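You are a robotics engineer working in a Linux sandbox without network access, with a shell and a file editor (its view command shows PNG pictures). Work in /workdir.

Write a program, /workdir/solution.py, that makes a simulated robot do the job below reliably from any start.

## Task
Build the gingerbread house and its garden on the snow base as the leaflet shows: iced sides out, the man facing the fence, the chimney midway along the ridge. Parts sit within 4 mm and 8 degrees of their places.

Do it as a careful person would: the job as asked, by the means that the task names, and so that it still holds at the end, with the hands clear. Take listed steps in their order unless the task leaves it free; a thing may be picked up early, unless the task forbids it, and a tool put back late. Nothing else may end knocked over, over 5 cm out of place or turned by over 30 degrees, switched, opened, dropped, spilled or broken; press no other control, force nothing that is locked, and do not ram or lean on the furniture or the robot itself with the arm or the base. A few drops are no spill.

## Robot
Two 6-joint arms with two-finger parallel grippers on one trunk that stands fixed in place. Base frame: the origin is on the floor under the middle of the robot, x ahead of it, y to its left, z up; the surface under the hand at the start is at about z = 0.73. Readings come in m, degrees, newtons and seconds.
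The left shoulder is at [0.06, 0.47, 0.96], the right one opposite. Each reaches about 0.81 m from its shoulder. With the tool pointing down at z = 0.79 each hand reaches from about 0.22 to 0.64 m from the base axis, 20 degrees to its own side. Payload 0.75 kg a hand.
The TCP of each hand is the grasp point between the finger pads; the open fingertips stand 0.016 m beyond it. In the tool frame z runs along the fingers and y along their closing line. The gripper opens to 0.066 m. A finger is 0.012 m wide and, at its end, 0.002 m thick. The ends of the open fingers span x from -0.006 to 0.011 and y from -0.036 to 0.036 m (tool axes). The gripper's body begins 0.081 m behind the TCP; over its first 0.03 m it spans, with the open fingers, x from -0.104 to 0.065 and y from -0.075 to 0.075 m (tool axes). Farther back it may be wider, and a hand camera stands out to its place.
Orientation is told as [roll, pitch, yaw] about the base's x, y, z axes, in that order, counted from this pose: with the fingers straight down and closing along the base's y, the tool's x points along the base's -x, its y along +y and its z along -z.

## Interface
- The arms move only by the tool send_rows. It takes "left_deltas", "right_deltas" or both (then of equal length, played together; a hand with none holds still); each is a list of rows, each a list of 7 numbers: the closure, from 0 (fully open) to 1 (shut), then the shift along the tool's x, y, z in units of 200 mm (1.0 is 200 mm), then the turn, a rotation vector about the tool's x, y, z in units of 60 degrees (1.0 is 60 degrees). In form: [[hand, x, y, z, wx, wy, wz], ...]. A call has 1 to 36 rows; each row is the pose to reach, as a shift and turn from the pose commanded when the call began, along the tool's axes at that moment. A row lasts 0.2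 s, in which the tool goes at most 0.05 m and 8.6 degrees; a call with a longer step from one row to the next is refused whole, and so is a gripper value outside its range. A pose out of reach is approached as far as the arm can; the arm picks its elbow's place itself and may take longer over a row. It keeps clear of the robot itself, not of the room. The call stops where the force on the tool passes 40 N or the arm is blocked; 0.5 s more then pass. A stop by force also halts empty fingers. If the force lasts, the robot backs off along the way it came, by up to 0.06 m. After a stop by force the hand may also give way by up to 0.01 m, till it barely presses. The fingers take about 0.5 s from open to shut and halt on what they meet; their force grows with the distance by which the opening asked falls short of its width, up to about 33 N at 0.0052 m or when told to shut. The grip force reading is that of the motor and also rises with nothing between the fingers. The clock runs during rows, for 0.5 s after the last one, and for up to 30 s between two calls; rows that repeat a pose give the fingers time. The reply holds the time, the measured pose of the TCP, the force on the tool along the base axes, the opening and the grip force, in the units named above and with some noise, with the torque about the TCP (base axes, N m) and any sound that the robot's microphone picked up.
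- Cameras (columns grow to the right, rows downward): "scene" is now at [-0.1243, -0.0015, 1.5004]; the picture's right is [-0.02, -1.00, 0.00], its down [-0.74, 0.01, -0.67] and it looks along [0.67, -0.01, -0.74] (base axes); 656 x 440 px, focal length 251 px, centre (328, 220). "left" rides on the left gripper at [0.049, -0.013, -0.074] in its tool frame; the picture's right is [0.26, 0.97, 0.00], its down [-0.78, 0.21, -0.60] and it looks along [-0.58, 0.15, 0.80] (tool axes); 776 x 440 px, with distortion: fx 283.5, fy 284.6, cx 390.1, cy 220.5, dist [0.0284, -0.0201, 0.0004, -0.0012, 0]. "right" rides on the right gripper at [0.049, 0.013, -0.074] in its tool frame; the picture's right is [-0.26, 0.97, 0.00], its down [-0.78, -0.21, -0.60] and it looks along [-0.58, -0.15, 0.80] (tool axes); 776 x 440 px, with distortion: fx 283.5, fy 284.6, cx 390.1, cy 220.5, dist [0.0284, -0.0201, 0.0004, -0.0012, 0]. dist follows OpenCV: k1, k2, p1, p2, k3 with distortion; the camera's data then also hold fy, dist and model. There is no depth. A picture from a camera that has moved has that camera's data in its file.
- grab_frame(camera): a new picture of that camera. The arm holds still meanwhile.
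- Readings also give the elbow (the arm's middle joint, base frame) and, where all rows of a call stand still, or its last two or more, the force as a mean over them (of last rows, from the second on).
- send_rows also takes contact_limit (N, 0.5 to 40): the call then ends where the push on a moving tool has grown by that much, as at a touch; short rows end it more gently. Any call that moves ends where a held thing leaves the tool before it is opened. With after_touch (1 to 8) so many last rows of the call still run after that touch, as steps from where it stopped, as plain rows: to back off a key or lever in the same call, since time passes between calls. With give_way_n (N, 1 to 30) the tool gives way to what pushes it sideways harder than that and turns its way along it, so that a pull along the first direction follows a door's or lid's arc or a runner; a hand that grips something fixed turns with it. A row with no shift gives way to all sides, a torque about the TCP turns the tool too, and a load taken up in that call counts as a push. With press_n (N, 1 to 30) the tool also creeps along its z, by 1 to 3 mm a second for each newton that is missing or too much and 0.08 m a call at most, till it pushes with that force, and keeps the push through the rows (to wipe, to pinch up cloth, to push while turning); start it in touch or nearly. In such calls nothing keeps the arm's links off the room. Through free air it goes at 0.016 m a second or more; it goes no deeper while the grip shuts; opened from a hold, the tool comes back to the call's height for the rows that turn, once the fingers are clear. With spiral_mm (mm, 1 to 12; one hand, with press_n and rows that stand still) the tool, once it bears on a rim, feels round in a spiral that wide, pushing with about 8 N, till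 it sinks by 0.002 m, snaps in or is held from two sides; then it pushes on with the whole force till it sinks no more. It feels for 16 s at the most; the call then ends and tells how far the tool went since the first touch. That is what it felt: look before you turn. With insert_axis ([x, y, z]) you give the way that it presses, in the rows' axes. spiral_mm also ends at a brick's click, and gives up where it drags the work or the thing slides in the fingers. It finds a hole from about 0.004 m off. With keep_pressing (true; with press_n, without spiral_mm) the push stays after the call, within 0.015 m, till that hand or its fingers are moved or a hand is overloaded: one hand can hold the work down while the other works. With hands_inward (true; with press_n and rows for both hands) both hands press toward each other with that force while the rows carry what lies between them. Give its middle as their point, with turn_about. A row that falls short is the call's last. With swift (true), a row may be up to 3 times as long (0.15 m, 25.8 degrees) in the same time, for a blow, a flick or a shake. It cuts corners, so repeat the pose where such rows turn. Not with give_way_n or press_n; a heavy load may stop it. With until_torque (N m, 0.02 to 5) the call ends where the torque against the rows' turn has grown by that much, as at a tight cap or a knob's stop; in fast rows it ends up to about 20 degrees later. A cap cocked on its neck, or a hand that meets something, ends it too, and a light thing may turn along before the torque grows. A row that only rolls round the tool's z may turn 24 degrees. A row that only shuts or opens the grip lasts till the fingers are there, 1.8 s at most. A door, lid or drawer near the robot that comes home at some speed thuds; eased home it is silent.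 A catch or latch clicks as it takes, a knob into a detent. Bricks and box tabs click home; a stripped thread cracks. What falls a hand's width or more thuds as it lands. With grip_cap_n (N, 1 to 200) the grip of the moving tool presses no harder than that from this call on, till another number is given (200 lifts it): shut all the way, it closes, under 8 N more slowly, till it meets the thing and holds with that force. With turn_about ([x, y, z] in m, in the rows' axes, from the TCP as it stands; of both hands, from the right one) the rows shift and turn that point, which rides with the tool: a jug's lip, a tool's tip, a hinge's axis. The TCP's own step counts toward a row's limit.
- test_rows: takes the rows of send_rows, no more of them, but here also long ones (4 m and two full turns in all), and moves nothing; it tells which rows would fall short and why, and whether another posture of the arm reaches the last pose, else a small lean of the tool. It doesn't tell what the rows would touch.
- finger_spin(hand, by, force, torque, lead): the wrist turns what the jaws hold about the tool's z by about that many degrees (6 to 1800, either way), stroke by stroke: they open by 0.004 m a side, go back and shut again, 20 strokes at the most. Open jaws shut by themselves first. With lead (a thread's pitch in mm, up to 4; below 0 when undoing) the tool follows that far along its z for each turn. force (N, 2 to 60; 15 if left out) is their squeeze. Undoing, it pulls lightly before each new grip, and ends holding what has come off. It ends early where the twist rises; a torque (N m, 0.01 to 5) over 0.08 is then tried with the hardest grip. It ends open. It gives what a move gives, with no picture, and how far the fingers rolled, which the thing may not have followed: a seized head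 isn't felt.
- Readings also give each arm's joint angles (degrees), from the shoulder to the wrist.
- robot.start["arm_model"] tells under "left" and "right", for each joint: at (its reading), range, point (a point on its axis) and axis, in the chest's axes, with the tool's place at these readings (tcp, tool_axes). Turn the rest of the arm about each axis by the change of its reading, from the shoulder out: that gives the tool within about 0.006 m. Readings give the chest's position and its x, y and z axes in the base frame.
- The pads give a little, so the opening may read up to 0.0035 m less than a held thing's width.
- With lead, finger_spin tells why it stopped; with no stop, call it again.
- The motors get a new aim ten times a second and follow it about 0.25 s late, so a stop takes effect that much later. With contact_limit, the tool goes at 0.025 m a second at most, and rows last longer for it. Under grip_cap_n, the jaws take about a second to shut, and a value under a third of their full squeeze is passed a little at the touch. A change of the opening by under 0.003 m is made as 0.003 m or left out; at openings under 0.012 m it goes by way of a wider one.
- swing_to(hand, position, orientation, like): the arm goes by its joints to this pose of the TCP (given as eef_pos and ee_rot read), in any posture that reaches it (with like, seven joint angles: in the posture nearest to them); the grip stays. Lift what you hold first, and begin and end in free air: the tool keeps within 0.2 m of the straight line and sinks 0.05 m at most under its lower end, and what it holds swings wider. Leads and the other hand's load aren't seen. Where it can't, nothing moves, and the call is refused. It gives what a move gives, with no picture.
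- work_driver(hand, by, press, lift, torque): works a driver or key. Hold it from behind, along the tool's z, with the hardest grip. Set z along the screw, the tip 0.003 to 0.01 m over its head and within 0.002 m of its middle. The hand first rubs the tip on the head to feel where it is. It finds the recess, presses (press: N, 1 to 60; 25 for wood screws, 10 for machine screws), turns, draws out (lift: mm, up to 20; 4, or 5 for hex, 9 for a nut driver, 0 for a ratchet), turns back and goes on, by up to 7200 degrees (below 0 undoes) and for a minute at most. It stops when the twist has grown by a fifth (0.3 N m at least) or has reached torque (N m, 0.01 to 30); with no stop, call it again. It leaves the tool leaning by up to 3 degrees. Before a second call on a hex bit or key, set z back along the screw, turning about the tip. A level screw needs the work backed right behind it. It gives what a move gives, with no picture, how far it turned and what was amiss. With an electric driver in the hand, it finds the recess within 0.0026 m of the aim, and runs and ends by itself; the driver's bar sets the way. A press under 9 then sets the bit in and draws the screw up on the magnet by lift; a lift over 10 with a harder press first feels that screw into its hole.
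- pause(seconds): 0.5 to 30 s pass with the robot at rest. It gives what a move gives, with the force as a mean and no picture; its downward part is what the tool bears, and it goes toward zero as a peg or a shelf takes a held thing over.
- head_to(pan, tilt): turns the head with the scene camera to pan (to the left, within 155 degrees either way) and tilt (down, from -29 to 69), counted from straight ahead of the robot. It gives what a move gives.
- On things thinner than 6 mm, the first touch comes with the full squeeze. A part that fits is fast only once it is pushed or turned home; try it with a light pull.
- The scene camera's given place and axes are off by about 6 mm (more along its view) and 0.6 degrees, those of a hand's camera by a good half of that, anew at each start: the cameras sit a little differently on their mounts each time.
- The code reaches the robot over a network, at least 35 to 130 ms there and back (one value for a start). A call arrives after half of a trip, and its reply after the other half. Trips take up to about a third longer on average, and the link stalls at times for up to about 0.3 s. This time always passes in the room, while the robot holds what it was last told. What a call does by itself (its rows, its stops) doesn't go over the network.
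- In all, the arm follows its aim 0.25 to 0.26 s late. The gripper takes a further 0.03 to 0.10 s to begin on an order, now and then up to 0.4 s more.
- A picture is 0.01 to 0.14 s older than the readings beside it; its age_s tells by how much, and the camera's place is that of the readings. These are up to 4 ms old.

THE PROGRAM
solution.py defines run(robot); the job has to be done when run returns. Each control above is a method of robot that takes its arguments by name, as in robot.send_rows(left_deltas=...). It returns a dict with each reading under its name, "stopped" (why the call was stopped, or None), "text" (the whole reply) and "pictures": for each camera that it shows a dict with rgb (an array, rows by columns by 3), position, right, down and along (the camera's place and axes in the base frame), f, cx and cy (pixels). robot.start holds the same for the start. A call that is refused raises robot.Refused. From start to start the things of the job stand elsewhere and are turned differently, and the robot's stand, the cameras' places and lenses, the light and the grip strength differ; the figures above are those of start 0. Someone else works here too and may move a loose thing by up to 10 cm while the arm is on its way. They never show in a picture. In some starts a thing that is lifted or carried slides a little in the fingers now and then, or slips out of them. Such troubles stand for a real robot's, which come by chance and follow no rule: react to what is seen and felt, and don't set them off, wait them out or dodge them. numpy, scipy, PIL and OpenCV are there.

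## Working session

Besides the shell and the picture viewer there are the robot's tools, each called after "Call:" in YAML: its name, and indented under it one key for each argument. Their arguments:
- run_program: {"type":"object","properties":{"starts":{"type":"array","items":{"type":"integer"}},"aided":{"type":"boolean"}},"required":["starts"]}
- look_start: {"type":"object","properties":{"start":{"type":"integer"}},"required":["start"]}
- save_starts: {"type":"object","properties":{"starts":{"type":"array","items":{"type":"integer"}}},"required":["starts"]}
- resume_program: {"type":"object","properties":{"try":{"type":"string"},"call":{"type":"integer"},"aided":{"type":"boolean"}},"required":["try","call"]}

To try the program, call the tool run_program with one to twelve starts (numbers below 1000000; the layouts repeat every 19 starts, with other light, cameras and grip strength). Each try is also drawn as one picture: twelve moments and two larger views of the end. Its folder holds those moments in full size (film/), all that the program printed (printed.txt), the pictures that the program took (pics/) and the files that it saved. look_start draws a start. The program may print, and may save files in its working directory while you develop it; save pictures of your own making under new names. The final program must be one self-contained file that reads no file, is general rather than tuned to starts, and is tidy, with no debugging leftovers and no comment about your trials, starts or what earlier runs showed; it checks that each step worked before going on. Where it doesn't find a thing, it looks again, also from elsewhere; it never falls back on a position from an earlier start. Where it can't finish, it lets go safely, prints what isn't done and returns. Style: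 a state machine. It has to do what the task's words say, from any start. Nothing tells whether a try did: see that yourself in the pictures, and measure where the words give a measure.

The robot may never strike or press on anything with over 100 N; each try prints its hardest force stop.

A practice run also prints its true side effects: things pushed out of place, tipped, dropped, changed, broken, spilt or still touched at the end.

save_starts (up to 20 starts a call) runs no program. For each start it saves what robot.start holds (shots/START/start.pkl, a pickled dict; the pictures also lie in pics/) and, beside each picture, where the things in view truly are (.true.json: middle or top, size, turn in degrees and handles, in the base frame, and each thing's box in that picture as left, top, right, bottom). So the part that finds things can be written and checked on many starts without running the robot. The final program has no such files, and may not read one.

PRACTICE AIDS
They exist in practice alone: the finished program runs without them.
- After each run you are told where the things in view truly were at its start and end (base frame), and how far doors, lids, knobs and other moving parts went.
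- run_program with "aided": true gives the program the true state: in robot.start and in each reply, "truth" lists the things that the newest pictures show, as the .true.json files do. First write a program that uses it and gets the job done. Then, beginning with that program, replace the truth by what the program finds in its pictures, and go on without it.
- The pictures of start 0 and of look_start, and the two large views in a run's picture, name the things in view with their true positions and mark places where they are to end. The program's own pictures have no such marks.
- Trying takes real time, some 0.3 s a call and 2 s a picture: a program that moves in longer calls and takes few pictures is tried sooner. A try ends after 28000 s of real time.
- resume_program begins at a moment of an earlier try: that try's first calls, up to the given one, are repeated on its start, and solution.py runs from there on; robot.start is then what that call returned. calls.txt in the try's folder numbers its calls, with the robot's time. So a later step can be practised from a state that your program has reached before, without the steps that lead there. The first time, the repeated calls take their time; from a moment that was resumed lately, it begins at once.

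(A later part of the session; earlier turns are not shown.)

```bash
cd /workdir && sed -n 290,560p src/g_planning.py
```

```text
    for option in sorted(options, key=lambda option: option[0]):
        if option[0] >= best[0]:
            break
        best = min(best, (option[0] + more(*option[1:]), option[1:]), key=lambda entry: entry[0])
    return best


def taking(hand, part, grasp):
    """The tool's pose for taking a part, and its lean: a plate in a slot follows a little of that."""
    tool = part.world() @ grasp.tool
    return leaned(hand, tool, carry(tool, TIP), grasp.give, 38.0, part.world()[:3, 0]) if grasp.give else (tool, 0.0)


def reaching(hand, part, grasp):
    tool, lean = taking(hand, part, grasp)
    return grasp.cost + strain(hand.solve(tool)) + strain(hand.solve(shift(z=22) @ tool)) / 2 + (lean / 3) ** 2


def squeezing_in(hand, part, grasp, obstacles):
    tool = taking(hand, part, grasp)[0]
    return crowding(min(obstacles.clearance(hand.body(tool @ shift(z=-back), grasp.opening), 9) for back in (0, 20)))


def placing(world, spot, grasp, obstacles):
    """The cost of putting a part in its place by a grasp, and the best of the place's variants."""
    hand, options = world.hands[spot.hand], []
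    for local in spot.variants():
        seat = world.base.world() @ local @ spot.let_go
        tools = [seat @ shift(*-spot.way * back) @ grasp.tool for back in (2, spot.depth + 18)]
        options.append((sum(strain(hand.solve(tool)) for tool in tools) * 0.75, local, tools[0]))
    cost, best = cheapest(options, lambda _, tool: crowding(obstacles.clearance(hand.body(tool, grasp.width + 8), 9)))
    return cost, best and best[0]


def plan_pick(world, part, spot, obstacles):
    """The cheapest way to take a part, as its cost and (hand, grasp); a final grasp if one will do."""
    def direct(hand, grasp):
        cost = squeezing_in(hand, part, grasp, obstacles)
        return cost + placing(world, spot, grasp, obstacles)[0] if cost < np.inf else cost

    def rated(hands, some):
        return [(reaching(hand, part, grasp) + world.rng.random() * spot.tries, hand, grasp)
                for hand, grasp in product(hands, some)]

    best = cheapest(rated([world.hands[spot.hand]], grasps(spot)), direct)
    if best[0] < 25:
        return best
    some = edge_grasps(part) + ball_grasps(part) + (face_grasps(part) if part.name != "lollipop" else [])
    cost, found = cheapest(rated(world.hands.values(), some), lambda hand, grasp: squeezing_in(hand, part, grasp, obstacles))
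    return min(best, (cost + 25, found), key=lambda entry: entry[0])


def plan_handover(world, giver, spot, obstacles):
    """The other hand's grasp of the held part, and the pose in which the part is held out to it."""
    part, taker = giver.held, world.other(giver)
    hold = Grasp(inverse(part.local), giver.grasp.width, 0.0, giver.grasp.opening - giver.grasp.width)

    def clash(holding, grasp):
        return crowding(holding.clearance(grasp.sweep(), 15) / 1.5 - 2)

    finals = sorted(((grasp.cost + placing(world, spot, grasp, obstacles)[0], grasp) for grasp in grasps(spot)),
                    key=lambda entry: entry[0])
    holding, options = Obstacles(hold.sweep()), []
    if taker.name == spot.hand:
        options = [(cost + clash(holding, grasp), grasp) for cost, grasp in finals if cost < np.inf]
    for grasp in face_grasps(part):
        cost = grasp.cost + clash(holding, grasp) + 15 * (taker.name == spot.hand)
        if cost < np.inf:
            following = Obstacles(grasp.sweep())
            options.append((cost + min([10] + [clash(following, final) for _, final in finals[:3]]), grasp))

    def meeting(grasp, place):
        arms = giver.body(place @ hold.tool), taker.body(place @ grasp.tool @ shift(z=-20))
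        rooms = [Obstacles(arms[k]).clearance(arms[1 - k][-1:], 45) for k in (0, 1)]
        return crowding(min(*rooms, obstacles.clearance(arms[0] + arms[1], 45)) / 3 - 6)

    places = [pose(rotation, world.rng.uniform((290, -130, 890), (400, 130, 1030))) @ shift(*-part.middle)
              for rotation in Rotation.random(1200, random_state=world.rng).as_matrix()]
    places = [(strain(giver.solve(place @ hold.tool)) + (place[2, 3] - 890) / 70, place) for place in places]
    places = [(cost + strain(giver.solve(place @ hold.tool @ shift(z=-50))), place) for cost, place in places if cost < 8]
    meetings = [(cost + more + sum(strain(taker.solve(place @ grasp.tool @ shift(z=-back))) for back in (0, 70)), grasp, place)
                for cost, grasp in sorted(options, key=lambda entry: entry[0])[:8] for more, place in places]
    return cheapest(meetings, meeting)[1]


def plan_set_down(world, hand):
    """The tool's pose that brings the held part down onto a free, level patch."""
    part, options = hand.held, []
    standing = Obstacles(scenery(world, [part, world.mat, world.table, world.base, *world.racks.values()])
                         + world.other(hand).body())
    everything = Obstacles(scenery(world, [part]))
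    points = carry(world.mat.world(), lifted(np.mgrid[-120:121:40, -360:361:40].reshape(2, -1).T, 0))
    for point, swivel in product(np.c_[points[:, :2], world.heights(points[:, :2])], (-60, 0, 60)):
        tool = above(hand, point, 40.0, swivel)
        lowest = min(carry(tool @ part.local, part.hull.corners)[:, 2].min(), carry(tool, TIP)[2] - 3)
        tool = shift(z=point[2] + 1.5 - lowest) @ tool
        options.append((strain(hand.solve(tool)) + np.linalg.norm((point - SHOULDER[hand.name])[:2]) / 100, tool))

    def crowded(tool):
        solids = hand.body(tool) + [(tool @ part.local, [part.hull])]
        return crowding(standing.clearance(solids, 72) / 8 - 1) if everything.clearance(solids, 1) > 0 else np.inf

    return cheapest(options, crowded)[1]


def plan_watch(world, worker, part, place, tools):
    """Poses for the idle hand, best first, whose camera adds to what the worker's tells of a part.

    The worker takes these tool poses, and holds the part at that place in the first of them.
    """
    watcher = world.other(worker)
    near_worker = Obstacles([solid for tool in tools for solid in worker.body(tool, worker.grasp.opening)])
    near_things = Obstacles(scenery(world))
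    fixed = [(thing.world(), thing.pieces) for thing in world.things if thing.located and thing is not part]
    fixed += worker.body(tools[0])

    def information(hand, tool, more=()):
        into = inverse(tool @ hand.camera.local)
        others = [(into @ where, pieces) for where, pieces in [*fixed, *more]]
        return Outline(hand.view, into @ place, part.pieces, others, limit=80).information(into @ place)

    known = information(worker, tools[0]) / 4 + np.linalg.inv(about(part.middle, spread(3, 5)))
    levers = np.array([adjoint(shift(*-corner))[:3] for corner in part.hull.corners])
    point, options = carry(place, part.middle) - 12 * Z, []
    views = product(range(0, 360, 20), (22, 32, 42), (165, 200, 245, 290), (False, True))
    for k, tool in enumerate([watcher.tool.world()] + [gazing(watcher, point, *view) for view in views]):
        cost = strain(watcher.solve(tool)) / 2 + 0.7 * bool(k)
        if cost < np.inf:
            body = watcher.body(tool, FULL_OPENING)
            cost += crowding((near_worker.clearance(body, 45) - 20) / 2.5) + crowding(near_things.clearance(body, 30) - 18)
        if cost < 8:
            doubt = np.linalg.inv(known + information(watcher, tool, body))
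            options.append((cost + 2 * np.log(np.einsum("pij,jk,pik->p", levers, doubt, levers).mean()), k, tool))
    return [tool for _, _, tool in sorted(options)]


def in_sight(view, solids, points):
    """Which points, given like the solids in a camera's frame, it shows well."""
    shown = (points[:, 2] > 40) & view.inside(view.pixels(points), 25) & (np.linalg.norm(points, axis=1) < 420)
    shown[shown] = cast(points[shown], solids)[0] > 0.98
    return shown


def plan_look(world, points, weights, earlier=()):
    """Hands and poses, best first, that show the most weight of some points, from a new side."""
    points, weights = points[np.argsort(-weights)[:250]], np.sort(weights)[::-1][:250]
    nearness = np.exp(-(np.linalg.norm(points[:, None] - points, axis=-1) / 90) ** 2)
    target, options = points[(nearness @ weights).argmax()], []
    things = [(thing.world(), thing.pieces) for thing in world.standing_things([world.table, world.backdrop])]
    obstacles = Obstacles(scenery(world))
    for hand, *view in product(world.hands.values(), range(0, 360, 30), (40, 60, 80), (195, 260), (False, True)):
        tool = gazing(hand, target, *view)
        cost = strain(hand.solve(tool)) / 2 + view[2] / 130 + (80 - view[1]) / 60
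        if cost < 8:
            body, camera = hand.body(tool, FULL_OPENING), tool @ hand.camera.local
            cost += crowding(obstacles.clearance(body, 30) - 18)
            cost += sum(4 * np.exp((unit(eye - target) @ unit(camera[:3, 3] - target) - 1) * 6) for eye in earlier)
        if cost < 12:
            solids = [(inverse(camera) @ place, pieces) for place, pieces in things + body]
            shown = in_sight(hand.view, solids, carry(inverse(camera), points))
            options.append((cost - 6 * np.log(weights @ shown + 1e-9), len(options), hand, tool))
    return [option[2:] for option in sorted(options)]


class Search:
    """Points on the table, weighted by how likely a missing part is to lie there unseen."""

    def __init__(self, world, part, overview):
        grid = carry(world.mat.world(), lifted(np.mgrid[-200:241:16, -480:481:16].reshape(2, -1).T, 0))[:, :2]
        self.part, self.points = part, np.c_[grid, world.heights(grid) + 6]
        self.least = 60 if part.name == "lollipop" else part.radius ** 2 / 8
        self.cameras, self.patches, self.clues = [], [], None
        self.weights = self.round(part.centre(), 60)
        for _, point in overview.blobs(part.colour, 2 * self.least):
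            self.weights += self.round(point, 25) * 3

    def round(self, point, radius):
        return 1 / (1 + (np.linalg.norm((self.points - point)[:, :2], axis=1) / radius) ** 2) ** 2

    def take_in(self, clues):
        """Ticks off what a picture shows; tells whether it holds a new patch of the part's colour."""
        self.clues = clues
        self.cameras.append(clues.camera)
        self.weights[in_sight(clues.view, clues.solids, carry(inverse(clues.camera), self.points))] *= 0.05
        patches = [point for _, point in sorted(clues.blobs(self.part.colour, self.least), key=lambda blob: -blob[0])
                   if self.round(point, 20).max() > 0.5 and all(np.linalg.norm(point - old) > 25 for old in self.patches)]
        self.patches += patches[:1]
        return bool(patches)


# The base is slid into each arm's reach by shut finger tips that sit in two of its free slots.

PINS = {side: [np.array([side * 106, -40, -6.0]), np.array([side * 68, -95, -6.0])] for side in (-1, 1)}
STAGES = {"left": (112.0, -90.0), "right": (0.0, -38.0)}


def stage(world, name):
    """Where the base has to be for one hand to build on it."""
    mat, (y, yaw) = world.mat.world(), STAGES[name]
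    x = max(425.0, mat[0, 3] - MAT_SIZE[0] / 2 + 68)
    return shift(x, y, mat[2, 3] + BASE_THICKNESS) @ turn(Z, yaw)


def slide_path(world, start, goal, swing):
    """Poses of the base on its way to a goal's position, turning by a swing and keeping between the racks."""
    low, high = (pick(carry(world.racks[name].world(), world.racks[name].hull.corners)[:, 1])
                 for pick, name in ((max, "garden rack"), (min, "plate rack")))
    count, path = int(max(abs(swing) / 4, gap(start, goal)[0] / 9)) + 2, []
    for k in np.linspace(0, 1, count):
        turned = turn(Z, swing * k) @ pose(start[:3, :3])
        half = carry(turned, world.base.hull.corners)[:, 1].max() + 8
        x, y, z = start[:3, 3] + (goal[:3, 3] - start[:3, 3]) * (k, k, 0)
        path.append(shift(x, y + (np.clip(y, low + half, high - half) - y) * min(1, 6 * k), z) @ turned)
    return path


class Pin:
    """How one hand's shut fingers stand in a slot of the base."""

    def __init__(self, hand, point, flip, tilt, sway):
        self.hand, self.point = hand, point
        self.cost = (tilt / 25) ** 2 + (sway / 10) ** 2
        self.local = (shift(*point) @ turn(X, sway) @ turn(Y, tilt * np.sign(point[0])) @ turn(Z, flip)
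                      @ pose(FINGERS_DOWN) @ shift(*-TIP))

    def tool(self, base):
        return leaned(self.hand, base @ self.local, carry(base, self.point), 40.0, 42.0)[0]

    def rate(self, path, built):
        """Adds the cost of following the base, on which the built parts stand."""
        self.tools = [self.tool(base) for base in path]
        joints = [self.hand.solve(tool) for tool in self.tools]
        self.cost += max(strain(q) for q in joints)
        if self.cost < np.inf:
            in_base = [inverse(base) @ tool for base, tool in zip(path, self.tools)]
            self.cost += max((tool[1, 2] / 0.25) ** 2 + (tool[0, 2] / 0.5) ** 2 for tool in in_base)
            self.cost += crowding(min(built.clearance(gripper(tool, 0.0), 14) for tool in in_base) - 5)
            self.cost += np.inf if np.abs(np.diff(joints, axis=0)).max() > 2 else 0
        return self


def plan_slide(world, goal, spots):
    """A path of the base toward a goal, as far as two pins can take it, and those pins."""
    start, options = world.base.world(), []
    placed = [(spot.part.local, [spot.part.hull]) for spot in spots if spot.done]
    built = Obstacles(placed + [(shift(z=-100), [world.base.hull])])
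    free = {side: [point for point in points if built.clearance([(shift(*point), FINGERS[1][:1])]) > 0]
            for side, points in PINS.items()}
    wanted = wrap(heading(goal) - heading(start))
    for share in (1, 0.75, 0.5, 0.33, 0.2, -0.4):
        if abs(wanted * share) > 115 or share < 0 and abs(wanted) < 130:
            continue
        path = slide_path(world, start, goal, wanted * share)
        few = [path[k] for k in np.linspace(0, len(path) - 1, 4).astype(int)]
        for side in (-1, 1):
            left, right = (sorted((Pin(hand, point, flip, tilt, sway).rate(few, built) for point in free[s]
                                   for flip in (0, 180) for tilt in (0, 15, 30) for sway in (0, 12)),
                                  key=lambda pin: pin.cost)[:8]
                           for hand, s in zip(world.hands.values(), (side, -side)))
            for a, b in ((a, b) for a in left for b in right if a.cost + b.cost < np.inf):
                room = min(Obstacles(gripper(one, 0.0)).clearance(gripper(two, 0.0), 50)
                           for one, two in zip(a.tools, b.tools))
                cost = a.cost + b.cost + crowding((room - 20) / 3) + 12 * (1 - share)
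                options.append((cost + 300 / np.linalg.norm(a.point - b.point), len(options), path, (a, b)))
    if not options or min(options)[0] == np.inf:
        raise NoWay("the base is out of reach")
    return min(options)[2:]
```

```bash
cd /workdir && cat src/h_builder.py
```

```text
# ---------------------------------------------------------------- the state machine

PARKED = {name: shift(250, side * 520, 1050) @ pose(FINGERS_DOWN) for name, side in zip(HANDS, (1, -1))}
HEAD_POSES = ((0, 48), (12, 42), (-12, 54))
GRIP_FORCE = {"wall": 20, "front gable": 20, "back gable": 20, "roof": 20, "lollipop": 12}
LIGHT_GRIP_FORCE = 15
TRIES = 7


def shake(count, degrees):
    """A small circling of the wrist over some rows, which dies away at the end."""
    phase = np.arange(count) * 2 * np.pi / 4.5
    size = np.radians(degrees) * np.clip((count - 1 - np.arange(count)) / 2, 0, 1)
    return np.outer(size * np.cos(phase), np.eye(6)[3]) + np.outer(size * np.sin(phase), np.eye(6)[4])


def differ(a, b, distance, angle):
    return (np.array(gap(a, b)) > (distance, angle)).any()


class Builder:
    """Each state is a method that does one step, checks it and returns the next state."""

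    def __init__(self, robot):
        self.world, self.spots, self.attempts = World(), leaflet(), Counter()
        self.rig = Rig(robot, self.world)
        self.spot = self.part = self.hand = self.grasp = self.hold = self.variant = self.search = None
        self.passes = self.jams = 0

    def run(self, state):
        while state:
            try:
                state = state()
            except Blocked as trouble:
                print("blocked:", trouble)
                state = self.back_off
            except Dropped:
                state = self.note_drop
        for spot in self.spots:
            if not spot.done:
                print("not done:", spot.name)

    # ---- helpers

    def may(self, attempt, times):
        """Counts an attempt, and tells whether it is within its allowance."""
        self.attempts[attempt] += 1
        return self.attempts[attempt] <= times

    def travel(self, hand, goal, opening=None):
        """Takes a hand to a pose by a clear way; its fingers narrow at the start or widen at the end."""
        other = self.world.other(hand)
        try:
            path = route(self.rig, hand, goal)
        except Blocked:
            if other.held or goal is PARKED[hand.name]:
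                raise
            self.park(other)
            path = route(self.rig, hand, goal)
        widen = opening is not None and opening > hand.opening + 2
        if opening is not None and not widen:
            self.rig.set_opening(hand, opening)
        if differ(hand.tool.world(), goal, 1, 1):
            self.rig.play({hand: paced(hand.name, path, 22.0 if hand.held else 35.0)})
        if widen:
            self.rig.grip(hand, opening)

    def park(self, *hands):
        for hand in sorted(hands, key=lambda hand: -hand.tool.world()[2, 3]):
            if gap(hand.tool.world(), PARKED[hand.name])[0] > 60:
                self.travel(hand, PARKED[hand.name])

    def withdraw(self, hand, way):
        tool = shift(*way) @ hand.tool.world()
        self.rig.glide(hand, leaned(hand, tool, tool[:3, 3], elbow=26.0)[0], pace=6.0)

    def let_go(self, hand, opening):
        """Opens the fingers and draws them off the part."""
        hand.held = None
        self.rig.grip(hand, opening)
        self.withdraw(hand, -hand.tool.world()[:3, 2] * (hand.grasp.depth(self.part) + 15))

    def study(self, hands, *things):
        """Takes pictures with the hands' cameras; returns the evidence for each of the things."""
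        for hand in hands:
            self.rig.look(hand)
            if not hand.held and hand.opening > 60 and hand.calibrations < 3:
                hand.calibrations += self.world.calibrate(hand)
        return [self.world.observe(hands, thing, self.world.slacks(thing)) for thing in things]

    def study_seat(self):
        """Looks with both hands' cameras; returns the evidence for the base and for the part."""
        landmarks = [spot.part for spot in self.spots if spot.done and spot in (*self.spot.mates, *self.spot.close)]
        evidence = self.study(list(self.world.hands.values()), self.world.base, *landmarks, self.part)
        return evidence[0], evidence[-1]

    def peer(self, points, weights, earlier):
        """Looks at weighted points from a side that earlier cameras didn't; returns the hand that looked."""
        world = self.world
        for hand, tool in plan_look(world, points, weights, [camera[:3, 3] for camera in earlier])[:5]:
            with suppress(NoWay):
                self.travel(hand, tool, FULL_OPENING)
                self.study([hand], world.base, *world.racks.values(), world.mat)
                return hand
        raise NoWay("no view of the place")

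    def obstacles(self, part):
        return Obstacles(scenery(self.world, [part] + [spot.part for spot in self.spot.close if spot.done]))

    def grip_tool(self, back=0.0):
        """The tool's pose for gripping the part, or so far back from it."""
        tool = taking(self.hand, self.part, self.grasp)[0] @ shift(z=-back)
        return leaned(self.hand, tool, tool[:3, 3], elbow=28.0)[0]

    def seat(self, back=0.0):
        """The part's pose so far back from where it is to be let go."""
        place = self.world.base.world() @ shift(*self.spot.drift()) @ self.variant
        return place @ shift(*-self.spot.way * back) @ self.spot.let_go

    def seat_tool(self, back):
        tool = self.seat(back) @ inverse(self.part.local)
        return leaned(self.hand, tool, carry(self.seat(back), self.spot.lead), elbow=24.0)[0]

    def short_of_seat(self):
        """How far the held part's lead is from its seat: along its way in, and across it."""
        miss = carry(inverse(self.seat()) @ self.part.world(), self.spot.lead) - self.spot.lead
        return -miss @ self.spot.way, np.linalg.norm(np.cross(miss, self.spot.way))

    def hold_changed(self):
        return differ(inverse(self.hold) @ shift(*TIP), inverse(self.part.local) @ shift(*TIP), 4, 8)

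    def way_out(self):
        """The direction in which the part comes free."""
        seated = max(self.spot.error(self.part, self.world.base)) < 20
        return -self.part.world()[:3, :3] @ self.spot.way if seated else Z

    def onward(self):
        return self.steer if self.world.holder() else self.choose

    # ---- states: getting ready

    def survey(self):
        """Finds the mat, the racks and the base in the head's picture, from another angle if need be."""
        world = self.world
        if not self.may("survey", 8):
            return self.finish
        self.park(*world.hands.values())
        head = self.rig.look_around(*HEAD_POSES[(self.attempts["survey"] - 1) % len(HEAD_POSES)])
        world.observe([head], world.mat)
        for thing in (*world.racks.values(), world.base):
            if not thing.located or world.observe([head], thing, world.slacks(thing)[:2]) < -2:
                guesses = [shift(x, y) @ thing.local for x, y in disc(0, 0, 75, 8)]
                guesses += [thing.local @ turn(Z, yaw) for yaw in range(0, 360, 20) if thing is world.base or not yaw]
                thing.located = world.hunt([head], thing, guesses, lying(45, 7)) > 5 or thing is not world.base
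        if not world.base.located:
            return self.survey
        return self.steer if world.holder() else self.take_bearings

    def take_bearings(self):
        """Learns each arm's errors by looking at its rack and at the base."""
        world = self.world
        for hand, rack in zip(world.hands.values(), world.racks.values()):
            for thing, height, swivel in ((rack, 200, 0), (world.base, 150, 35), (world.base, 110, -35)):
                point = thing.world()[:3, 3] - 45 * unit((thing.centre() - SHOULDER[hand.name]) * (1, 1, 0))
                built = thing is world.base and any(spot.done for spot in self.spots)
                self.travel(hand, above(hand, point, height + 90 * built, swivel), FULL_OPENING)
                evidence, = self.study([hand], thing)
            if evidence <= 0:
                world.base.located = False
                return self.survey
            self.park(hand)
        return self.choose

    def choose(self):
        """Takes up the leaflet's next step, with the part and the grasp that suit it best."""
        world = self.world
        spot = self.spot = next((spot for spot in self.spots if not spot.done and spot.tries < TRIES
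                                 and all(mate.done for mate in spot.mates)), None)
        if spot is None:
            return self.review if self.may("review", 2) else self.finish
        used = [other.part for other in self.spots if other.done]
        parts = [part for part in world.parts if part.name == spot.kind and part not in used]
        self.part = next((part for part in parts if not part.located and part.searches < 2), None)
        if self.part:
            return self.begin_search
        parts = [part for part in parts if part.located]
        if parts and differ(world.base.world(), stage(world, spot.hand), 25, 10) and self.may(("slide", spot.hand), 6):
            return self.slide_base
        spot.tries += 1
        self.passes = 0
        plans = [(*plan_pick(world, part, spot, self.obstacles(part)), part) for part in parts]
        _, found, part = min(plans, key=lambda plan: plan[0] - 50 * (plan[2] is spot.part), default=(0, None, None))
        if found is None:
            return self.choose
        spot.part, self.part, (self.hand, self.grasp) = part, part, found
        return self.approach

    def slide_base(self):
        """Turns and shifts the base toward where the hand that builds next can reach all places."""
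        world, rig = self.world, self.rig
        path, pins = plan_slide(world, stage(world, self.spot.hand), self.spots)
        self.park(*world.hands.values())
        for pin in pins:
            for height in (45, 16):
                self.travel(pin.hand, shift(z=height) @ pin.tool(world.base.world()), 0.0)
                if self.study([pin.hand], world.base)[0] <= 0:
                    return self.survey
            over = shift(z=10) @ pin.tool(world.base.world())
            rig.settle(pin.hand, over, TIP, (2, 1, 3))
            rig.glide(pin.hand, shift(z=-13) @ over, pace=4.0, free=False)
        path = [world.base.world() @ inverse(path[0]) @ base for base in path]
        rig.play({pin.hand: [pin.hand.solve(shift(z=-2.5) @ pin.tool(base)) for base in path] for pin in pins}, False)
        world.base.settle(world.mat, inverse(world.mat.world()) @ path[-1], lying(8, 4))
        rig.play({pin.hand: paced(pin.hand.name, rig.line(pin.hand, shift(z=35) @ pin.hand.tool.world()), 8.0)
                  for pin in pins})
        evidence, = self.study([pin.hand for pin in pins], world.base)
        self.park(*world.hands.values())
        return self.choose if evidence > 0 else self.survey

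    # ---- states: finding a part

    def begin_search(self):
        """Takes hints from the head's picture of where a missing part may be."""
        world, part = self.world, self.part
        part.searches += 1
        self.park(*world.hands.values())
        head = self.rig.look_around()
        for thing in (world.mat, world.base):
            world.observe([head], thing)
        self.search = Search(world, part, world.clues(head))
        return self.scan

    def scan(self):
        """Looks over the likeliest part of the table for a patch of the missing part's colour."""
        search = self.search
        if len(search.cameras) >= 5:
            return self.choose
        hand = self.peer(search.points, search.weights, search.cameras)
        return self.examine if search.take_in(self.world.clues(hand)) else self.scan

    def examine(self):
        """Looks at a patch from two more sides, and works out how the part lies there."""
        world, part, spot = self.world, self.part, self.spot
        clues, near = [self.search.clues], self.search.patches[-1]
        points = near + lifted(disc(0, 0, part.radius * 0.4, 8), 4)
        for _ in range(2):
            clues.append(world.clues(self.peer(points, np.ones(len(points)), [clue.camera for clue in clues])))
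        part.located = world.identify(part, clues, near) > 8
        if not part.located:
            return self.scan
        if max(spot.error(part, world.base)) > 12:
            return self.choose
        part.settle(world.base, inverse(world.base.world()) @ part.world(), spread(2, 3), shift(*part.middle))
        spot.part = part
        return self.inspect

    # ---- states: taking a part

    def approach(self):
        """Looks at the part from some way off and from just over it."""
        world, hand, part = self.world, self.hand, self.part
        giver, before = world.holder(), part.local
        for back, least in ((45, -3), (8, 0)):
            self.travel(hand, self.grip_tool(self.grasp.depth(part) + back), self.grasp.opening)
            things = [part] if giver else [part.parent, part]
            evidence = self.study([hand, giver] if giver else [hand], *things)
            if evidence[-1] <= least and not giver:
                if evidence[0] < -5 and self.may(("survey for", part), 1):
                    return self.survey
                part.located, part.searches = False, 0
                return self.choose
            if differ(before @ shift(*part.middle), part.local @ shift(*part.middle), 9, 15):
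                return self.onward()
        return self.grip

    def grip(self):
        """Closes on the part, gets it clear and sees how it sits between the fingers."""
        hand, part, grasp, rig = self.hand, self.part, self.grasp, self.rig
        giver, tool, way_out = self.world.holder(), self.grip_tool(), self.way_out()
        rig.glide(hand, tool @ shift(z=-6), pace=8.0)
        if grasp.sink:
            rig.settle(hand, tool @ shift(z=-6), TIP, (2, 1, 3))
            rig.glide(hand, shift(z=-grasp.sink) @ tool, pace=3.0, free=False)
        else:
            rig.glide(hand, tool, pace=4.0)
            rig.settle(hand, tool, TIP, (1.5, 1.2, 1.5), 2)
        hand.held, hand.grasp = giver and part, grasp
        with suppress(Blocked):
            rig.grip(hand, 0.0, grip_cap_n=GRIP_FORCE.get(part.name, LIGHT_GRIP_FORCE))
        if not max(1.5, grasp.width - 7) < hand.opening < grasp.width + 5:
            self.let_go(hand, grasp.opening)
            return self.onward()
        planned = grasp.tool @ shift(*TIP)
        slip = to_twist(inverse(planned) @ inverse(part.world()) @ hand.tool.world() @ shift(*TIP))
        held = planned @ from_twist(slip * ((1, 0, 1, 1, 1, 1) if part.name == "lollipop" else (1, 0, 1, 0, 1, 0)))
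        doubt = spread((1.2, 0.3, 1.2), (2, 2, 1) if grasp.final else 5)
        part.settle(hand.tool, shift(*TIP) @ inverse(held), doubt, held)
        hand.held = part
        if giver:
            self.let_go(giver, giver.grasp.opening)
        else:
            self.withdraw(hand, way_out * (40 if part.name == "lollipop" else max(32, self.spot.depth + 8)))
        self.study([hand, giver] if giver else [hand], part)
        return self.steer

    def steer(self):
        """Decides whether the part can go to its place as it is held."""
        hand = self.hand = self.world.holder()
        self.hold, self.jams = self.part.local, 0
        if not self.may(("steer", self.spot, self.spot.tries), 10):
            return self.set_down
        if hand.name == self.spot.hand and hand.grasp.final:
            hold = Grasp(inverse(self.hold), hand.grasp.width, 0.0)
            self.variant = placing(self.world, self.spot, hold, self.obstacles(self.part))[1]
            if self.variant is not None:
                return self.bring
        return self.hand_over if self.passes < 6 else self.set_down

    def hand_over(self):
        """Holds the part out to the other hand, for a better grasp."""
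        giver, taker = self.hand, self.world.other(self.hand)
        self.passes += 1
        found = plan_handover(self.world, giver, self.spot, self.obstacles(self.part))
        if found is None:
            return self.steer
        self.park(taker)
        self.travel(giver, found[1] @ inverse(self.part.local))
        self.hand, self.grasp = taker, found[0]
        return self.approach

    # ---- states: putting a part in its place

    def bring(self):
        """Makes sure that the base is still there, and carries the part to over its place."""
        if self.world.match(self.rig.look_around(), self.world.base, lying(3, 1)).evidence < -5:
            return self.survey
        self.travel(self.hand, self.seat_tool(self.spot.hover))
        return self.post

    def post(self):
        """Sends the idle hand to where it can watch the part go in, and checks how the part is held."""
        world, hand, part, spot = self.world, self.hand, self.part, self.spot
        tools = [self.seat_tool(back) for back in (spot.depth + 6, 0, spot.hover + 40)]
        tools.append(tools[1] @ shift(z=-hand.grasp.depth(part) - 20))
        for vantage in plan_watch(world, hand, part, self.seat(spot.depth + 6), tools)[:6]:
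            with suppress(NoWay):
                self.travel(world.other(hand), vantage, FULL_OPENING)
                break
        base_seen, part_seen = self.study_seat()
        if base_seen <= 0:
            return self.survey
        if part_seen <= 0 or part.strayed:
            part_seen, part.strayed = world.rethink_hold(hand), False
        return self.align if part_seen > 0 and not self.hold_changed() else self.steer

    def align(self):
        """Lines the part up by eye, just short of where it engages."""
        hand, spot, rig = self.hand, self.spot, self.rig
        if spot.hover > spot.depth + 25 and not self.jams:
            rig.glide(hand, self.seat_tool(spot.hover - 5), pace=5.0)
        rig.glide(hand, self.seat_tool(spot.depth + 6), pace=5.0)
        if self.study_seat()[1] <= 0 or self.hold_changed():
            self.withdraw(hand, self.way_out() * 12)
            return self.steer
        for back in (3, 2.5, 2):
            rig.glide(hand, self.seat_tool(spot.depth + back), pace=3.0)
            if self.short_of_seat()[1] < 0.8:
                break
        return self.insert

    def insert(self):
        """Eases the part home in short pushes with a slight shake, and sees whether it is home."""
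        hand, spot, rig = self.hand, self.spot, self.rig
        stalls, left = 0, self.short_of_seat()[0]
        while left > 0.7 and stalls < 2:
            entering = left > spot.depth - 4 or stalls
            path = paced(hand.name, rig.line(hand, self.seat_tool(max(left - 8, -1.5))), 1.0 if entering else 2.5)
            path += path[-1:] * 6 * stalls
            rig.play({hand: path}, False, shake(len(path), (0.3 + 0.15 * (self.jams + stalls)) * bool(entering)))
            before, left = left, self.short_of_seat()[0]
            stalls = stalls + 1 if left > before - 3 else 0
        self.world.belief.loosen(self.world.base, lying(0.7, 0.3))
        self.study_seat()
        self.jams += 1
        left = self.short_of_seat()[0]
        engaged = left < spot.depth - 4
        if left < 2.5 or engaged and self.jams > 4:
            return self.true_up if spot.kind == "lollipop" else self.release
        if self.jams > 4:
            self.withdraw(hand, self.way_out() * 15)
            return self.steer
        return self.insert if engaged and self.jams % 2 else self.align

    def true_up(self):
        """Brings a lollipop's ball right over its hole, so that it stays upright in there."""
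        for _ in range(3):
            ball = inverse(self.seat()) @ self.part.world()
            if np.linalg.norm(ball[:2, 3]) < 0.6:
                break
            self.rig.glide(self.hand, shift(*self.seat()[:3, :2] @ -ball[:2, 3]) @ self.hand.tool.world(), 2.0, False)
            self.study_seat()
        return self.release

    def release(self):
        """Opens the fingers as far as there is room, and draws them off the part."""
        hand, part, width = self.hand, self.part, self.hand.grasp.width
        obstacles = Obstacles(scenery(self.world, [part]))
        opening = next((width + more for more in (14, 11)
                        if obstacles.clearance(gripper(hand.tool.world(), width + more)) > 2), width + 7)
        part.settle(self.world.base, shift(*self.spot.drift()) @ self.variant, spread(1.2, 2.5), shift(*self.spot.lead))
        self.let_go(hand, opening)
        return self.inspect

    def inspect(self):
        """Checks that the part sits as the leaflet shows."""
        part, spot = self.part, self.spot
        part.located, part.searches = self.study_seat()[1] > 0, 0
        distance, angle = spot.error(part, self.world.base)
        spot.done = part.located and distance < 3.2 and angle < (3 if spot.kind == "roof" else 6)
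        if not spot.done and part.located and spot.kind == "roof" and distance < 12 and self.may((spot, spot.tries), 2):
            return self.press
        return self.choose

    def press(self):
        """Presses a roof panel that stands proud down onto its pegs."""
        hand, rig = self.world.hands[self.spot.hand], self.rig
        point = carry(self.part.world(), (0, 58, 3))
        tool = above(hand, point, 0.0) @ shift(*-TIP)
        self.travel(hand, shift(z=30) @ tool, 0.0)
        self.study_seat()
        point, before = carry(self.part.world(), (0, 58, 3)), point
        rig.glide(hand, shift(*point - before + 4 * Z) @ tool, pace=6.0)
        goal = carry(self.world.base.world() @ self.spot.local, (0, 58, 3)) - 3 * Z
        path = paced(hand.name, rig.line(hand, shift(*goal - before) @ tool), 2.0)
        rig.play({hand: path + path[-1:] * 6}, False, shake(len(path) + 6, 0.4))
        self.withdraw(hand, 40 * Z)
        self.part.settle(self.world.base, self.spot.local, spread(1.5, 3), shift(*self.spot.lead))
        return self.inspect

    def review(self):
        """Looks the work over from three sides, and takes up again what has been disturbed."""
        world, cameras = self.world, []
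        done = [spot for spot in self.spots if spot.done]
        evidence = np.zeros(len(done))
        for _ in range(3 * bool(done)):
            points = np.array([spot.part.centre() + 12 * Z for spot in done])
            hand = self.peer(points, 1 / (1 + evidence.clip(0) / 10), cameras)
            cameras.append(hand.camera.world())
            evidence += [world.observe([hand], spot.part, world.slacks(spot.part)) for spot in done]
        for spot, seen in zip(done, evidence):
            distance, angle = spot.error(spot.part, world.base)
            if (seen < -8 or distance > 4 or angle > 8) and not any(spot in other.mates for other in done):
                spot.done, spot.part.located = False, seen > 0
        return self.finish if all(spot.done for spot in done) else self.choose

    # ---- states: mishaps and the end

    def note_drop(self):
        """Gives up a part that has left the fingers as missing, near where it fell."""
        self.world.lose(self.part)
        for hand in self.world.hands.values():
            hand.held = None
        self.withdraw(self.hand, 25 * Z)
        return self.choose

    def set_down(self):
        """Lowers the held part onto a free patch and lets go of it."""
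        hand = self.world.holder()
        found = plan_set_down(self.world, hand)
        if found is None:
            raise NoWay("no free patch to set the part down on")
        self.travel(hand, shift(z=30) @ found[0])
        self.rig.glide(hand, found[0], pace=4.0, free=False)
        self.world.lose(self.part)
        self.let_go(hand, hand.grasp.opening)
        return self.choose

    def back_off(self):
        """Draws both hands back from whatever stopped them."""
        if not self.may("mishap", 30):
            return self.finish if self.may("finish", 3) else None
        for hand in self.world.hands.values():
            with suppress(Blocked):
                self.withdraw(hand, 35 * (self.way_out() if hand.held else unit(Z - 2 * hand.tool.world()[:3, 2])))
        return self.onward()

    def finish(self):
        """Lets go of what is still held, and takes the hands clear."""
        if self.world.holder():
            self.set_down()
        self.park(*self.world.hands.values())


def run(robot):
    builder = Builder(robot)
    builder.run(builder.survey)
```

```bash
cd /workdir && cat src/z_dev.py dev.py show.py crop.py res.py tr.py
```

```text
# ================================================================ development recorder
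import pickle, time, traceback, sys, builtins, io, zlib, base64
np.set_printoptions(precision=1, suppress=True, linewidth=200)
LOG = dict(calls=[], obs=[], states=[], snaps={})
TRUTH = {}
NOTES = []
_T0 = time.time()
_out = None


def print(*a, **k):
    global _out
    if _out is None: _out = open('trace.txt', 'w')
    builtins.print(*a, file=_out, flush=True)
    if a and str(a[0]).startswith(('blocked', 'not done')): NOTES.append('%s %s' % (TAP.n, ' '.join(map(str, a)).replace('blocked: ', '')[:34]))


class Tap:
    def __init__(s, robot):
        s.robot, s.start, s.Refused, s.n, s.t = robot, robot.start, robot.Refused, 0, 0
        LOG['start'] = s.strip(robot.start)

    def strip(s, r):
        r = dict(r)
        if r.get('pictures'): r['pictures'] = {c: {k: v for k, v in p.items() if k != 'rgb'} for c, p in r['pictures'].items()}
        return r

    def __getattr__(s, name):
        if name.startswith('__'): raise AttributeError(name)
        def f(**kw):
            r = getattr(s.robot, name)(**kw); s.n += 1; s.t = r.get('t', s.t)
            LOG['calls'].append((name, kw, s.strip(r)))
            if name == 'grab_frame': LAST[kw['camera']] = s.n
            if r.get('truth'): TRUTH['now'] = r['truth']; TRUTH['n'] = s.n
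            if r.get('stopped'): print('   STOP', s.n, r['stopped'])
            for l in r.get('text', '').split('\n'):
                if 'heard' in l: print('   TEXT', s.n, l); NOTES.append('%d %s' % (s.n, l[7:22]))
            return r
        return f


LAST = {}
def _brief(M): return np.r_[M[:3, 3], np.degrees(to_twist(M)[3:])]
def _who(sight): return getattr(sight, 'name', 'scene')


def _true_error(spot, truth):
    """True offset of the part nearest to a spot, in the base's frame: x y z, yaw, tilt."""
    b = [t for t in truth if t['name'] == 'snow base']
    if not b: return None
    B = shift(*np.array(b[0]['centre']) * 1000 + (0, 0, 8)) @ turn(Z, b[0]['yaw'])
    key = {'wall': 'side wall', 'man': 'gingerbread man'}.get(spot.kind, spot.kind)
    pts = np.vstack([p.cloud(5.0) for p in SHAPES[spot.kind]]); want = carry(spot.local, (pts.min(0) + pts.max(0)) / 2)
    c = [(np.linalg.norm(d), d, t) for t in truth if key in t['name'] for d in [carry(inverse(B), np.array(t['centre']) * 1000) - want]]
    if not c: return None
    n, d, t = min(c, key=lambda e: e[0])
    if spot.kind == 'lollipop' and n > 190: return None
    return np.r_[d, wrap(2 * (t['yaw'] - b[0]['yaw'] - heading(spot.local))) / 2 * (spot.kind != 'lollipop'), t['tilt']]


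def _wrap_observe():
    old_match, old, old_hunt, old_id = World.match, World.observe, World.hunt, World.identify
    seen = {}
    def match(self, sight, thing, slack=0.0):
        m = old_match(self, sight, thing, slack); seen.setdefault(_who(sight), []).append(m); return m
    def observe(self, sights, thing, *a, **k):
        seen.clear()
        before = [inverse(s.camera.world()) @ thing.world() for s in sights]
        e = old(self, sights, thing, *a, **k); text = ''
        for s, b in zip(sights, before):
            now = inverse(s.camera.world()) @ thing.world(); ms = seen.get(_who(s))
            if not ms: continue
            m = min(ms[::-1], key=lambda m: gap(m.place, now)[0] + gap(m.place, now)[1] - m.evidence / 10)
            if m.expected_support < 1: continue
            d = _brief(inverse(b @ shift(*thing.middle)) @ m.place @ shift(*thing.middle))
            text += ' | #%d%s e%.0f q%.2f s%.0f z%.1f d%.1f/%.1f' % (LAST.get(_who(s), 0), _who(s)[0], m.evidence, m.quality, m.expected_support, m.surprise, np.linalg.norm(d[:3]), np.linalg.norm(d[3:]))
            px = m.outline.project(m.place)[0] if len(m.outline.points) else np.zeros((0, 2))
            LOG['obs'].append(dict(n=LAST.get(_who(s), 0), name=thing.name, px=px.astype(np.float16), fit=getattr(m, 'fitting', None), place=m.place, before=b, ok=e > 0 and m.evidence > 0))
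        if text: print('      %s %s%s' % (thing.name, 'ok' if e > 0 else 'NO', text))
        return e
    def identify(self, part, clues, near):
        e = old_id(self, part, clues, near); print('    identify', part.name, 'near', near, 'e%.0f' % e, part.centre(), part.world()[:3, 2] * 10, _truth_of(part)); return e
    World.match, World.observe, World.identify = match, observe, identify


def _truth_of(part):
    key = {'wall': 'side wall', 'man': 'gingerbread man'}.get(part.name, part.name)
    c = [(np.linalg.norm(np.array(t['centre']) * 1000 - part.centre()), k, t) for k, t in enumerate(TRUTH.get('now', [])) if key in t['name']]
    return 'true %s %s %s' % (np.array(min(c)[2]['centre']) * 1000, min(c)[2]['yaw'], min(c)[2]['tilt']) if c else ''


def _statics(world):
    out = {}
    for k, t in enumerate(world.things + [world.table, world.backdrop]): out['p%d' % k] = t.pieces; out['h%d' % k] = t.hull
    return out


def _snapshot(b):
    ids = {id(v): k for k, v in _statics(b.world).items()}
    for s in (*b.world.hands.values(), b.world.head):
        if s.view is not None: ids[id(s.view)] = 'v' + _who(s)
    class P(pickle.Pickler):
        def persistent_id(s, o): return 'c:' + o.__name__ if isinstance(o, type) and o.__module__ == World.__module__ and o.__name__ in globals() else 'none' if isinstance(o, Clues) else 'robot' if o is b.rig.robot else ids.get(id(o))
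    f = io.BytesIO(); P(f).dump((b.__dict__, dict(LAST))); return zlib.compress(f.getvalue())


def restore(data, robot, view=lambda who, n: None):
    table = dict(_statics(World()), robot=robot, none=None)
    class U(pickle.Unpickler):
        def persistent_load(s, k): return globals()[k[2:]] if k[:2] == 'c:' else table.get(k)
    b = Builder.__new__(Builder); b.__dict__, last = U(io.BytesIO(zlib.decompress(data))).load()
    for s in (*b.world.hands.values(), b.world.head): s.view = view(_who(s), last.get(_who(s)))
    return b


def _wrap_state(name):
    old = getattr(Builder, name)
    def state(self, *a):
        print('%s [%s] call %d t=%.0f real=%.0f cpu=%.0f' % (name.upper(), self.spot and self.spot.name, TAP.n, TAP.t, time.time() - _T0, time.process_time()))
        LOG['states'].append((name, self.spot and self.spot.name, TAP.n))
        if name in ('choose', 'steer', 'back_off', 'examine', 'scan', 'inspect', 'post') and not globals().get('DRY'): LOG['snaps'].setdefault((TAP.n, name), _snapshot(self))
        if name in ('note_drop', 'hand_over', 'set_down', 'press') or name == 'survey' and TAP.n: NOTES.append('%d %s %s' % (TAP.n, name[:4], self.part and self.part.name[:5]))
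        r = old(self, *a)
        if r and r.__name__ == 'approach': print('    grasp', self.hand.name, _brief(self.grasp.tool), round(self.grasp.cost, 1), 'final' * self.grasp.final, self.part.centre())
        if name in ('grip', 'post', 'align', 'insert') and self.hand.held: print('    held', _brief(inverse(self.hand.grasp.tool @ shift(*TIP)) @ inverse(self.part.local) @ shift(*TIP)), round(self.hand.opening, 1))
        if name == 'inspect' and self.part.parent is self.world.base:
            mine = carry(self.part.local, self.part.middle) - carry(self.spot.nearest(self.part.local), self.part.middle)
            print('    RESULT', self.spot.name, self.spot.done, 'jams', self.jams, np.array(self.spot.error(self.part, self.world.base)), mine, 'true', _true_error(self.spot, TRUTH.get('now', [])))
            if not self.spot.done or self.jams > 2: NOTES.append('%d %s j%d%s' % (TAP.n, self.spot.name[:10], self.jams, '' if self.spot.done else ' BAD'))
        if name == 'review': print('    errors', [(s.name[:9], *np.round(s.error(s.part, self.world.base), 1).tolist()) for s in self.spots if s.part])
        if name in ('take_bearings', 'slide_base'): print('    base', _brief(self.world.base.world()), [(t['centre'], t['yaw']) for t in TRUTH.get('now', []) if 'base' in t['name']][:1])
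        if TAP.n > globals().get('MAX_CALLS', 1600): return None
        return r
    state.__name__ = name
    setattr(Builder, name, state)


def _wrap_short():
    old = Builder.short_of_seat
    def short(self):
        r = old(self); seat = self.seat() @ shift(*self.spot.lead)
        print('      seat #%d' % TAP.n, _brief(inverse(seat) @ self.part.world() @ shift(*self.spot.lead)), LOG['calls'][-1][2].get(self.hand.name + '_contact_force', ''))
        return r
    Builder.short_of_seat = short


def run(robot):
    global TAP
    TAP = Tap(robot); _wrap_observe(); _wrap_short()
    src = Builder.__dict__
    names = list(src)
    for name in names[names.index('survey'):]:
        if callable(src[name]) and not name.startswith('_'): _wrap_state(name)
    if 'RESUME' in globals():
        b = restore(base64.b64decode(RESUME[0]), TAP); first = getattr(b, RESUME[1])
        for h in b.world.hands.values(): b.rig.look(h)
    else:
        b = Builder(TAP); first = b.survey
    try:
        b.run(globals().get('dev_setup', lambda b: None)(b) or first)
    except Exception:
        print(traceback.format_exc()); NOTES.append(traceback.format_exc()[-300:])
    finally:
        try:
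            TAP.grab_frame(camera='scene')
            errs = {s.name: _true_error(s, TRUTH.get('now', [])) for s in b.spots}
            for k, e in errs.items(): print('FINAL', k, e)
            bad = [k[:10] for k, e in errs.items() if e is not None and (np.linalg.norm(e[:3]) > 4 or abs(e[3]) > 8 or abs(e[4] - 45 * ('roof' in k)) > 8)]
        except Exception: bad = ['?']
        pickle.dump(LOG, open('log.pkl', 'wb'))
        builtins.print('NOTES', '; '.join(NOTES)[-700:]); builtins.print('OFF', bad, 'calls', TAP.n, 't', TAP.t, 'real %.0f cpu %.0f' % (time.time() - _T0, time.process_time()))
import glob,pickle,time,os
_d=os.path.dirname(os.path.abspath(__file__))
for _f in sorted(glob.glob(_d+'/src/[a-z]_*.py')): exec(compile(open(_f).read(),_f,'exec'))
np.set_printoptions(precision=2,suppress=True,linewidth=200)
def save(n,im): cv2.imwrite('/workdir/tmp/'+n,np.ascontiguousarray(im[:,:,::-1]))
def canvas(view,k=2): return cv2.resize(view.rgb.astype(np.uint8),None,fx=k,fy=k,interpolation=cv2.INTER_CUBIC)
def draw(im,m,k=2):
    px=m.outline.project(m.place)[0]; fit=getattr(m,'fitting',np.zeros(len(px),bool))
    if len(fit)!=len(px): fit=np.zeros(len(px),bool)
    for p,f in zip(px,fit): cv2.circle(im,tuple(int(v) for v in np.rint(((p+.5)*k-.5)*8)),8,(0,255,0) if f else (255,0,255),-1,cv2.LINE_AA,3)
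def tile(ims,nc,flip=False):
    ims=[np.ascontiguousarray(i[::-1,::-1]) if flip else i for i in ims]
    while len(ims)%nc: ims.append(ims[0]*0)
    return np.vstack([np.hstack(ims[r:r+nc]) for r in range(0,len(ims),nc)])
def info(m): return 'q%.2f s%.0f/%.0f z%.1f'%(m.quality,m.support,m.expected_support,getattr(m,'surprise',-1))
def brief(M): return np.r_[M[:3,3],np.degrees(to_twist(M)[3:])]
def rectify(v,CO,ext,res,z=0):
    U,V=np.meshgrid(np.arange(ext[0],ext[1],res),np.arange(ext[3],ext[2],-res)); pc=carry(CO,np.stack([U,V,U*0+z],-1))
    uv=v.pixels(pc).astype(np.float32); uv[(pc[...,2]<10)|(np.abs(pc[...,:2]).max(-1)>1.7*pc[...,2])]=-10
    return cv2.remap(v.rgb.astype(np.uint8),uv[...,0],uv[...,1],cv2.INTER_CUBIC)
def grid(im,ext,res,step=10):
    im=np.ascontiguousarray(im); o=im.copy()
    for u in np.arange(np.ceil(ext[0]/step)*step,ext[1],step):
        x=int(round((u-ext[0])/res)); cv2.line(o,(x,0),(x,9999),(0,255,255),1)
        for a in (im,o): cv2.putText(a,'%d'%u,(x+2,12),0,0.4,(255,255,0),1)
    for w in np.arange(np.ceil(ext[2]/step)*step,ext[3],step):
        y=int(round((ext[3]-w)/res)); cv2.line(o,(0,y),(9999,y),(0,255,255),1)
        for a in (im,o): cv2.putText(a,'%d'%w,(2,y-2),0,0.4,(255,255,0),1)
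    return cv2.addWeighted(im,0.7,o,0.3,0)
import json
class Run:
    def __init__(s,name):
        s.name=name; s.L=pickle.load(open(f'/workdir/runs/{name}/log.pkl','rb')); s.calls=s.L['calls']; s.obs=s.L['obs']
        fs=sorted([f for f in glob.glob(f'/workdir/runs/{name}/pics/*.png') if '/000_' not in f],key=lambda f:int(f.split('/')[-1].split('_')[0]))
        s.files=dict(zip([i+1 for i,c in enumerate(s.calls) if c[0]=='grab_frame'],fs))
    def camera(s,n): return s.calls[n-1][1]['camera']
    def picture(s,n): return dict(s.calls[n-1][2]['pictures'][s.camera(n)],rgb=cv2.imread(s.files[n])[:,:,::-1] if n in s.files else np.zeros((440,656 if s.camera(n)=="scene" else 776,3)))
    def view(s,n): return View(s.picture(n))
    def state(s,n): return [x for x in s.L['states'] if x[2]<n][-1][:2]
    def snaps(s): return list(s.L['snaps'])
    def builder(s,n,name=None):
        key=[k for k in s.L['snaps'] if k[0]<=n and name in (None,k[1])][-1]
        return restore(s.L['snaps'][key],None,lambda who,k: s.view(k) if k else None)
print=builtins.print
np.set_printoptions(precision=2,suppress=True,linewidth=200)
import sys,pickle,cv2,numpy as np,glob
# show.py run n1,n2,... [scale] [cols] [crop x0,y0,x1,y1 | auto] [raw]
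run=sys.argv[1]; L=pickle.load(open(f'runs/{run}/log.pkl','rb'))
ids=[int(t) for t in sys.argv[2].split(',')]; k=float(sys.argv[3]) if len(sys.argv)>3 else 1; nc=int(sys.argv[4]) if len(sys.argv)>4 else 2
crop=[int(t) for t in sys.argv[5].split(',')] if len(sys.argv)>5 and sys.argv[5]!='-' else None
ims=[]; files=dict(zip([i+1 for i,c in enumerate(L['calls']) if c[0]=='grab_frame'],sorted([f for f in glob.glob(f'runs/{run}/pics/*.png') if '/000_' not in f],key=lambda f:int(f.split('/')[-1].split('_')[0]))))
for n in ids:
    f=files[n]; im=cv2.imread(f); scene='scene' in f
    im=(255*(im/255.)**0.8).astype(np.uint8)
    im=cv2.resize(im,None,fx=k,fy=k,interpolation=cv2.INTER_CUBIC if k>=1 else cv2.INTER_AREA)
    if 'raw' not in sys.argv:
      for o in L['obs']:
        if o['n']==n:
            fit=o['fit'] if o['fit'] is not None and len(o['fit'])==len(o['px']) else np.zeros(len(o['px']),bool)
            for p,g in zip(o['px'],fit): cv2.circle(im,tuple(int(v) for v in np.rint(((p+.5)*k-.5)*8)),int(4+2*k),((0,255,0) if o['ok'] else (255,255,0)) if g else (255,0,255),-1,cv2.LINE_AA,3)
    if not scene: im=np.ascontiguousarray(im[::-1,::-1])
    im=cv2.copyMakeBorder(im,0,0,0,int(776*k+.5)-im.shape[1],cv2.BORDER_CONSTANT)
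    if crop: im=np.ascontiguousarray(im[int(crop[1]*k):int(crop[3]*k),int(crop[0]*k):int(crop[2]*k)])
    cv2.putText(im,str(n),(5,18),0,0.55,(0,255,255),1); ims.append(im)
while len(ims)%nc: ims.append(ims[0]*0)
cv2.imwrite('tmp/m.png',np.vstack([np.hstack(ims[r:r+nc]) for r in range(0,len(ims),nc)]))
"""crop.py RUN n1,n2 name [half] [scale] [cols]: raw and overlaid crops round a thing's match -> tmp/m.png"""
import sys; from dev import *
r=Run(sys.argv[1]); half=int(sys.argv[4]) if len(sys.argv)>4 else 60; k=float(sys.argv[5]) if len(sys.argv)>5 else 3; ims=[]
for n in map(int,sys.argv[2].split(',')):
    os_=[o for o in r.obs if o['n']==n and sys.argv[3] in o['name']]; o=os_[-1]; px=o['px'].astype(float); c=(px.min(0)+px.max(0))/2
    rgb=r.picture(n)['rgb']; M=np.array([[k,0,k*(half-c[0])],[0,k,k*(half-c[1])]]); im=cv2.warpAffine(np.ascontiguousarray(rgb),M,(int(2*half*k),)*2,flags=cv2.INTER_CUBIC)
    im=(255*(im/255.)**0.8).astype(np.uint8); ov=im.copy()
    for o in [x for x in r.obs if x['n']==n and (x is o or x['name']!=o['name'])]:
        fit=o['fit'] if o['fit'] is not None and len(o['fit'])==len(o['px']) else np.zeros(len(o['px']),bool)
        for p,g in zip(o['px'].astype(float),fit): cv2.circle(ov,tuple(int(v) for v in np.rint((M@np.r_[p,1])*8)),10,(0,255,0) if g else (255,0,255),-1,cv2.LINE_AA,3)
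    if r.camera(n)!='scene': im,ov=(np.ascontiguousarray(a[::-1,::-1]) for a in (im,ov))
    cv2.putText(im,str(n),(5,18),0,0.55,(255,255,0),1); ims+=[im,ov] if 'raw' not in sys.argv else [im]
save('m.png',tile(ims,int(sys.argv[6]) if len(sys.argv)>6 else 4))
"""res.py RUN call [state] [max_calls] [extra.py]: builds solution.py to resume at that snapshot"""
import sys,pickle,base64,os
run,n=sys.argv[1],int(sys.argv[2]); state=sys.argv[3] if len(sys.argv)>3 else 'choose'
L=pickle.load(open(f'/workdir/runs/{run}/log.pkl','rb')); key=[k for k in L['snaps'] if k[0]<=n and k[1]==state][-1]
s='RESUME=(%r,%r)\nMAX_CALLS=%s\n'%(base64.b64encode(L['snaps'][key]),state,sys.argv[4] if len(sys.argv)>4 else 1600)
if len(sys.argv)>5: s+=open(sys.argv[5]).read()
open('/workdir/tmp/x.py','w').write(s); os.system('/workdir/build.sh tmp/x.py'); print(key,len(s))
import sys,re
# tr.py run first last [nobase]
run,a,b=sys.argv[1],int(sys.argv[2]),int(sys.argv[3]); n=0
for l in open(f'runs/{run}/trace.txt'):
    m=re.search(r'call (\d+)|#(\d+)',l)
    if m: n=int(m.group(1) or m.group(2))
    if a<=n<=b and not ('nobase' in sys.argv and re.search(r'#\d+\w (base|plate rack|garden rack) ok',l)):
        print(re.sub(r' t=.*','',re.sub(r' +',' ',l.rstrip())).replace('[ ','[').replace('-0. ','0 ').replace('. ',' ')[:170])
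```

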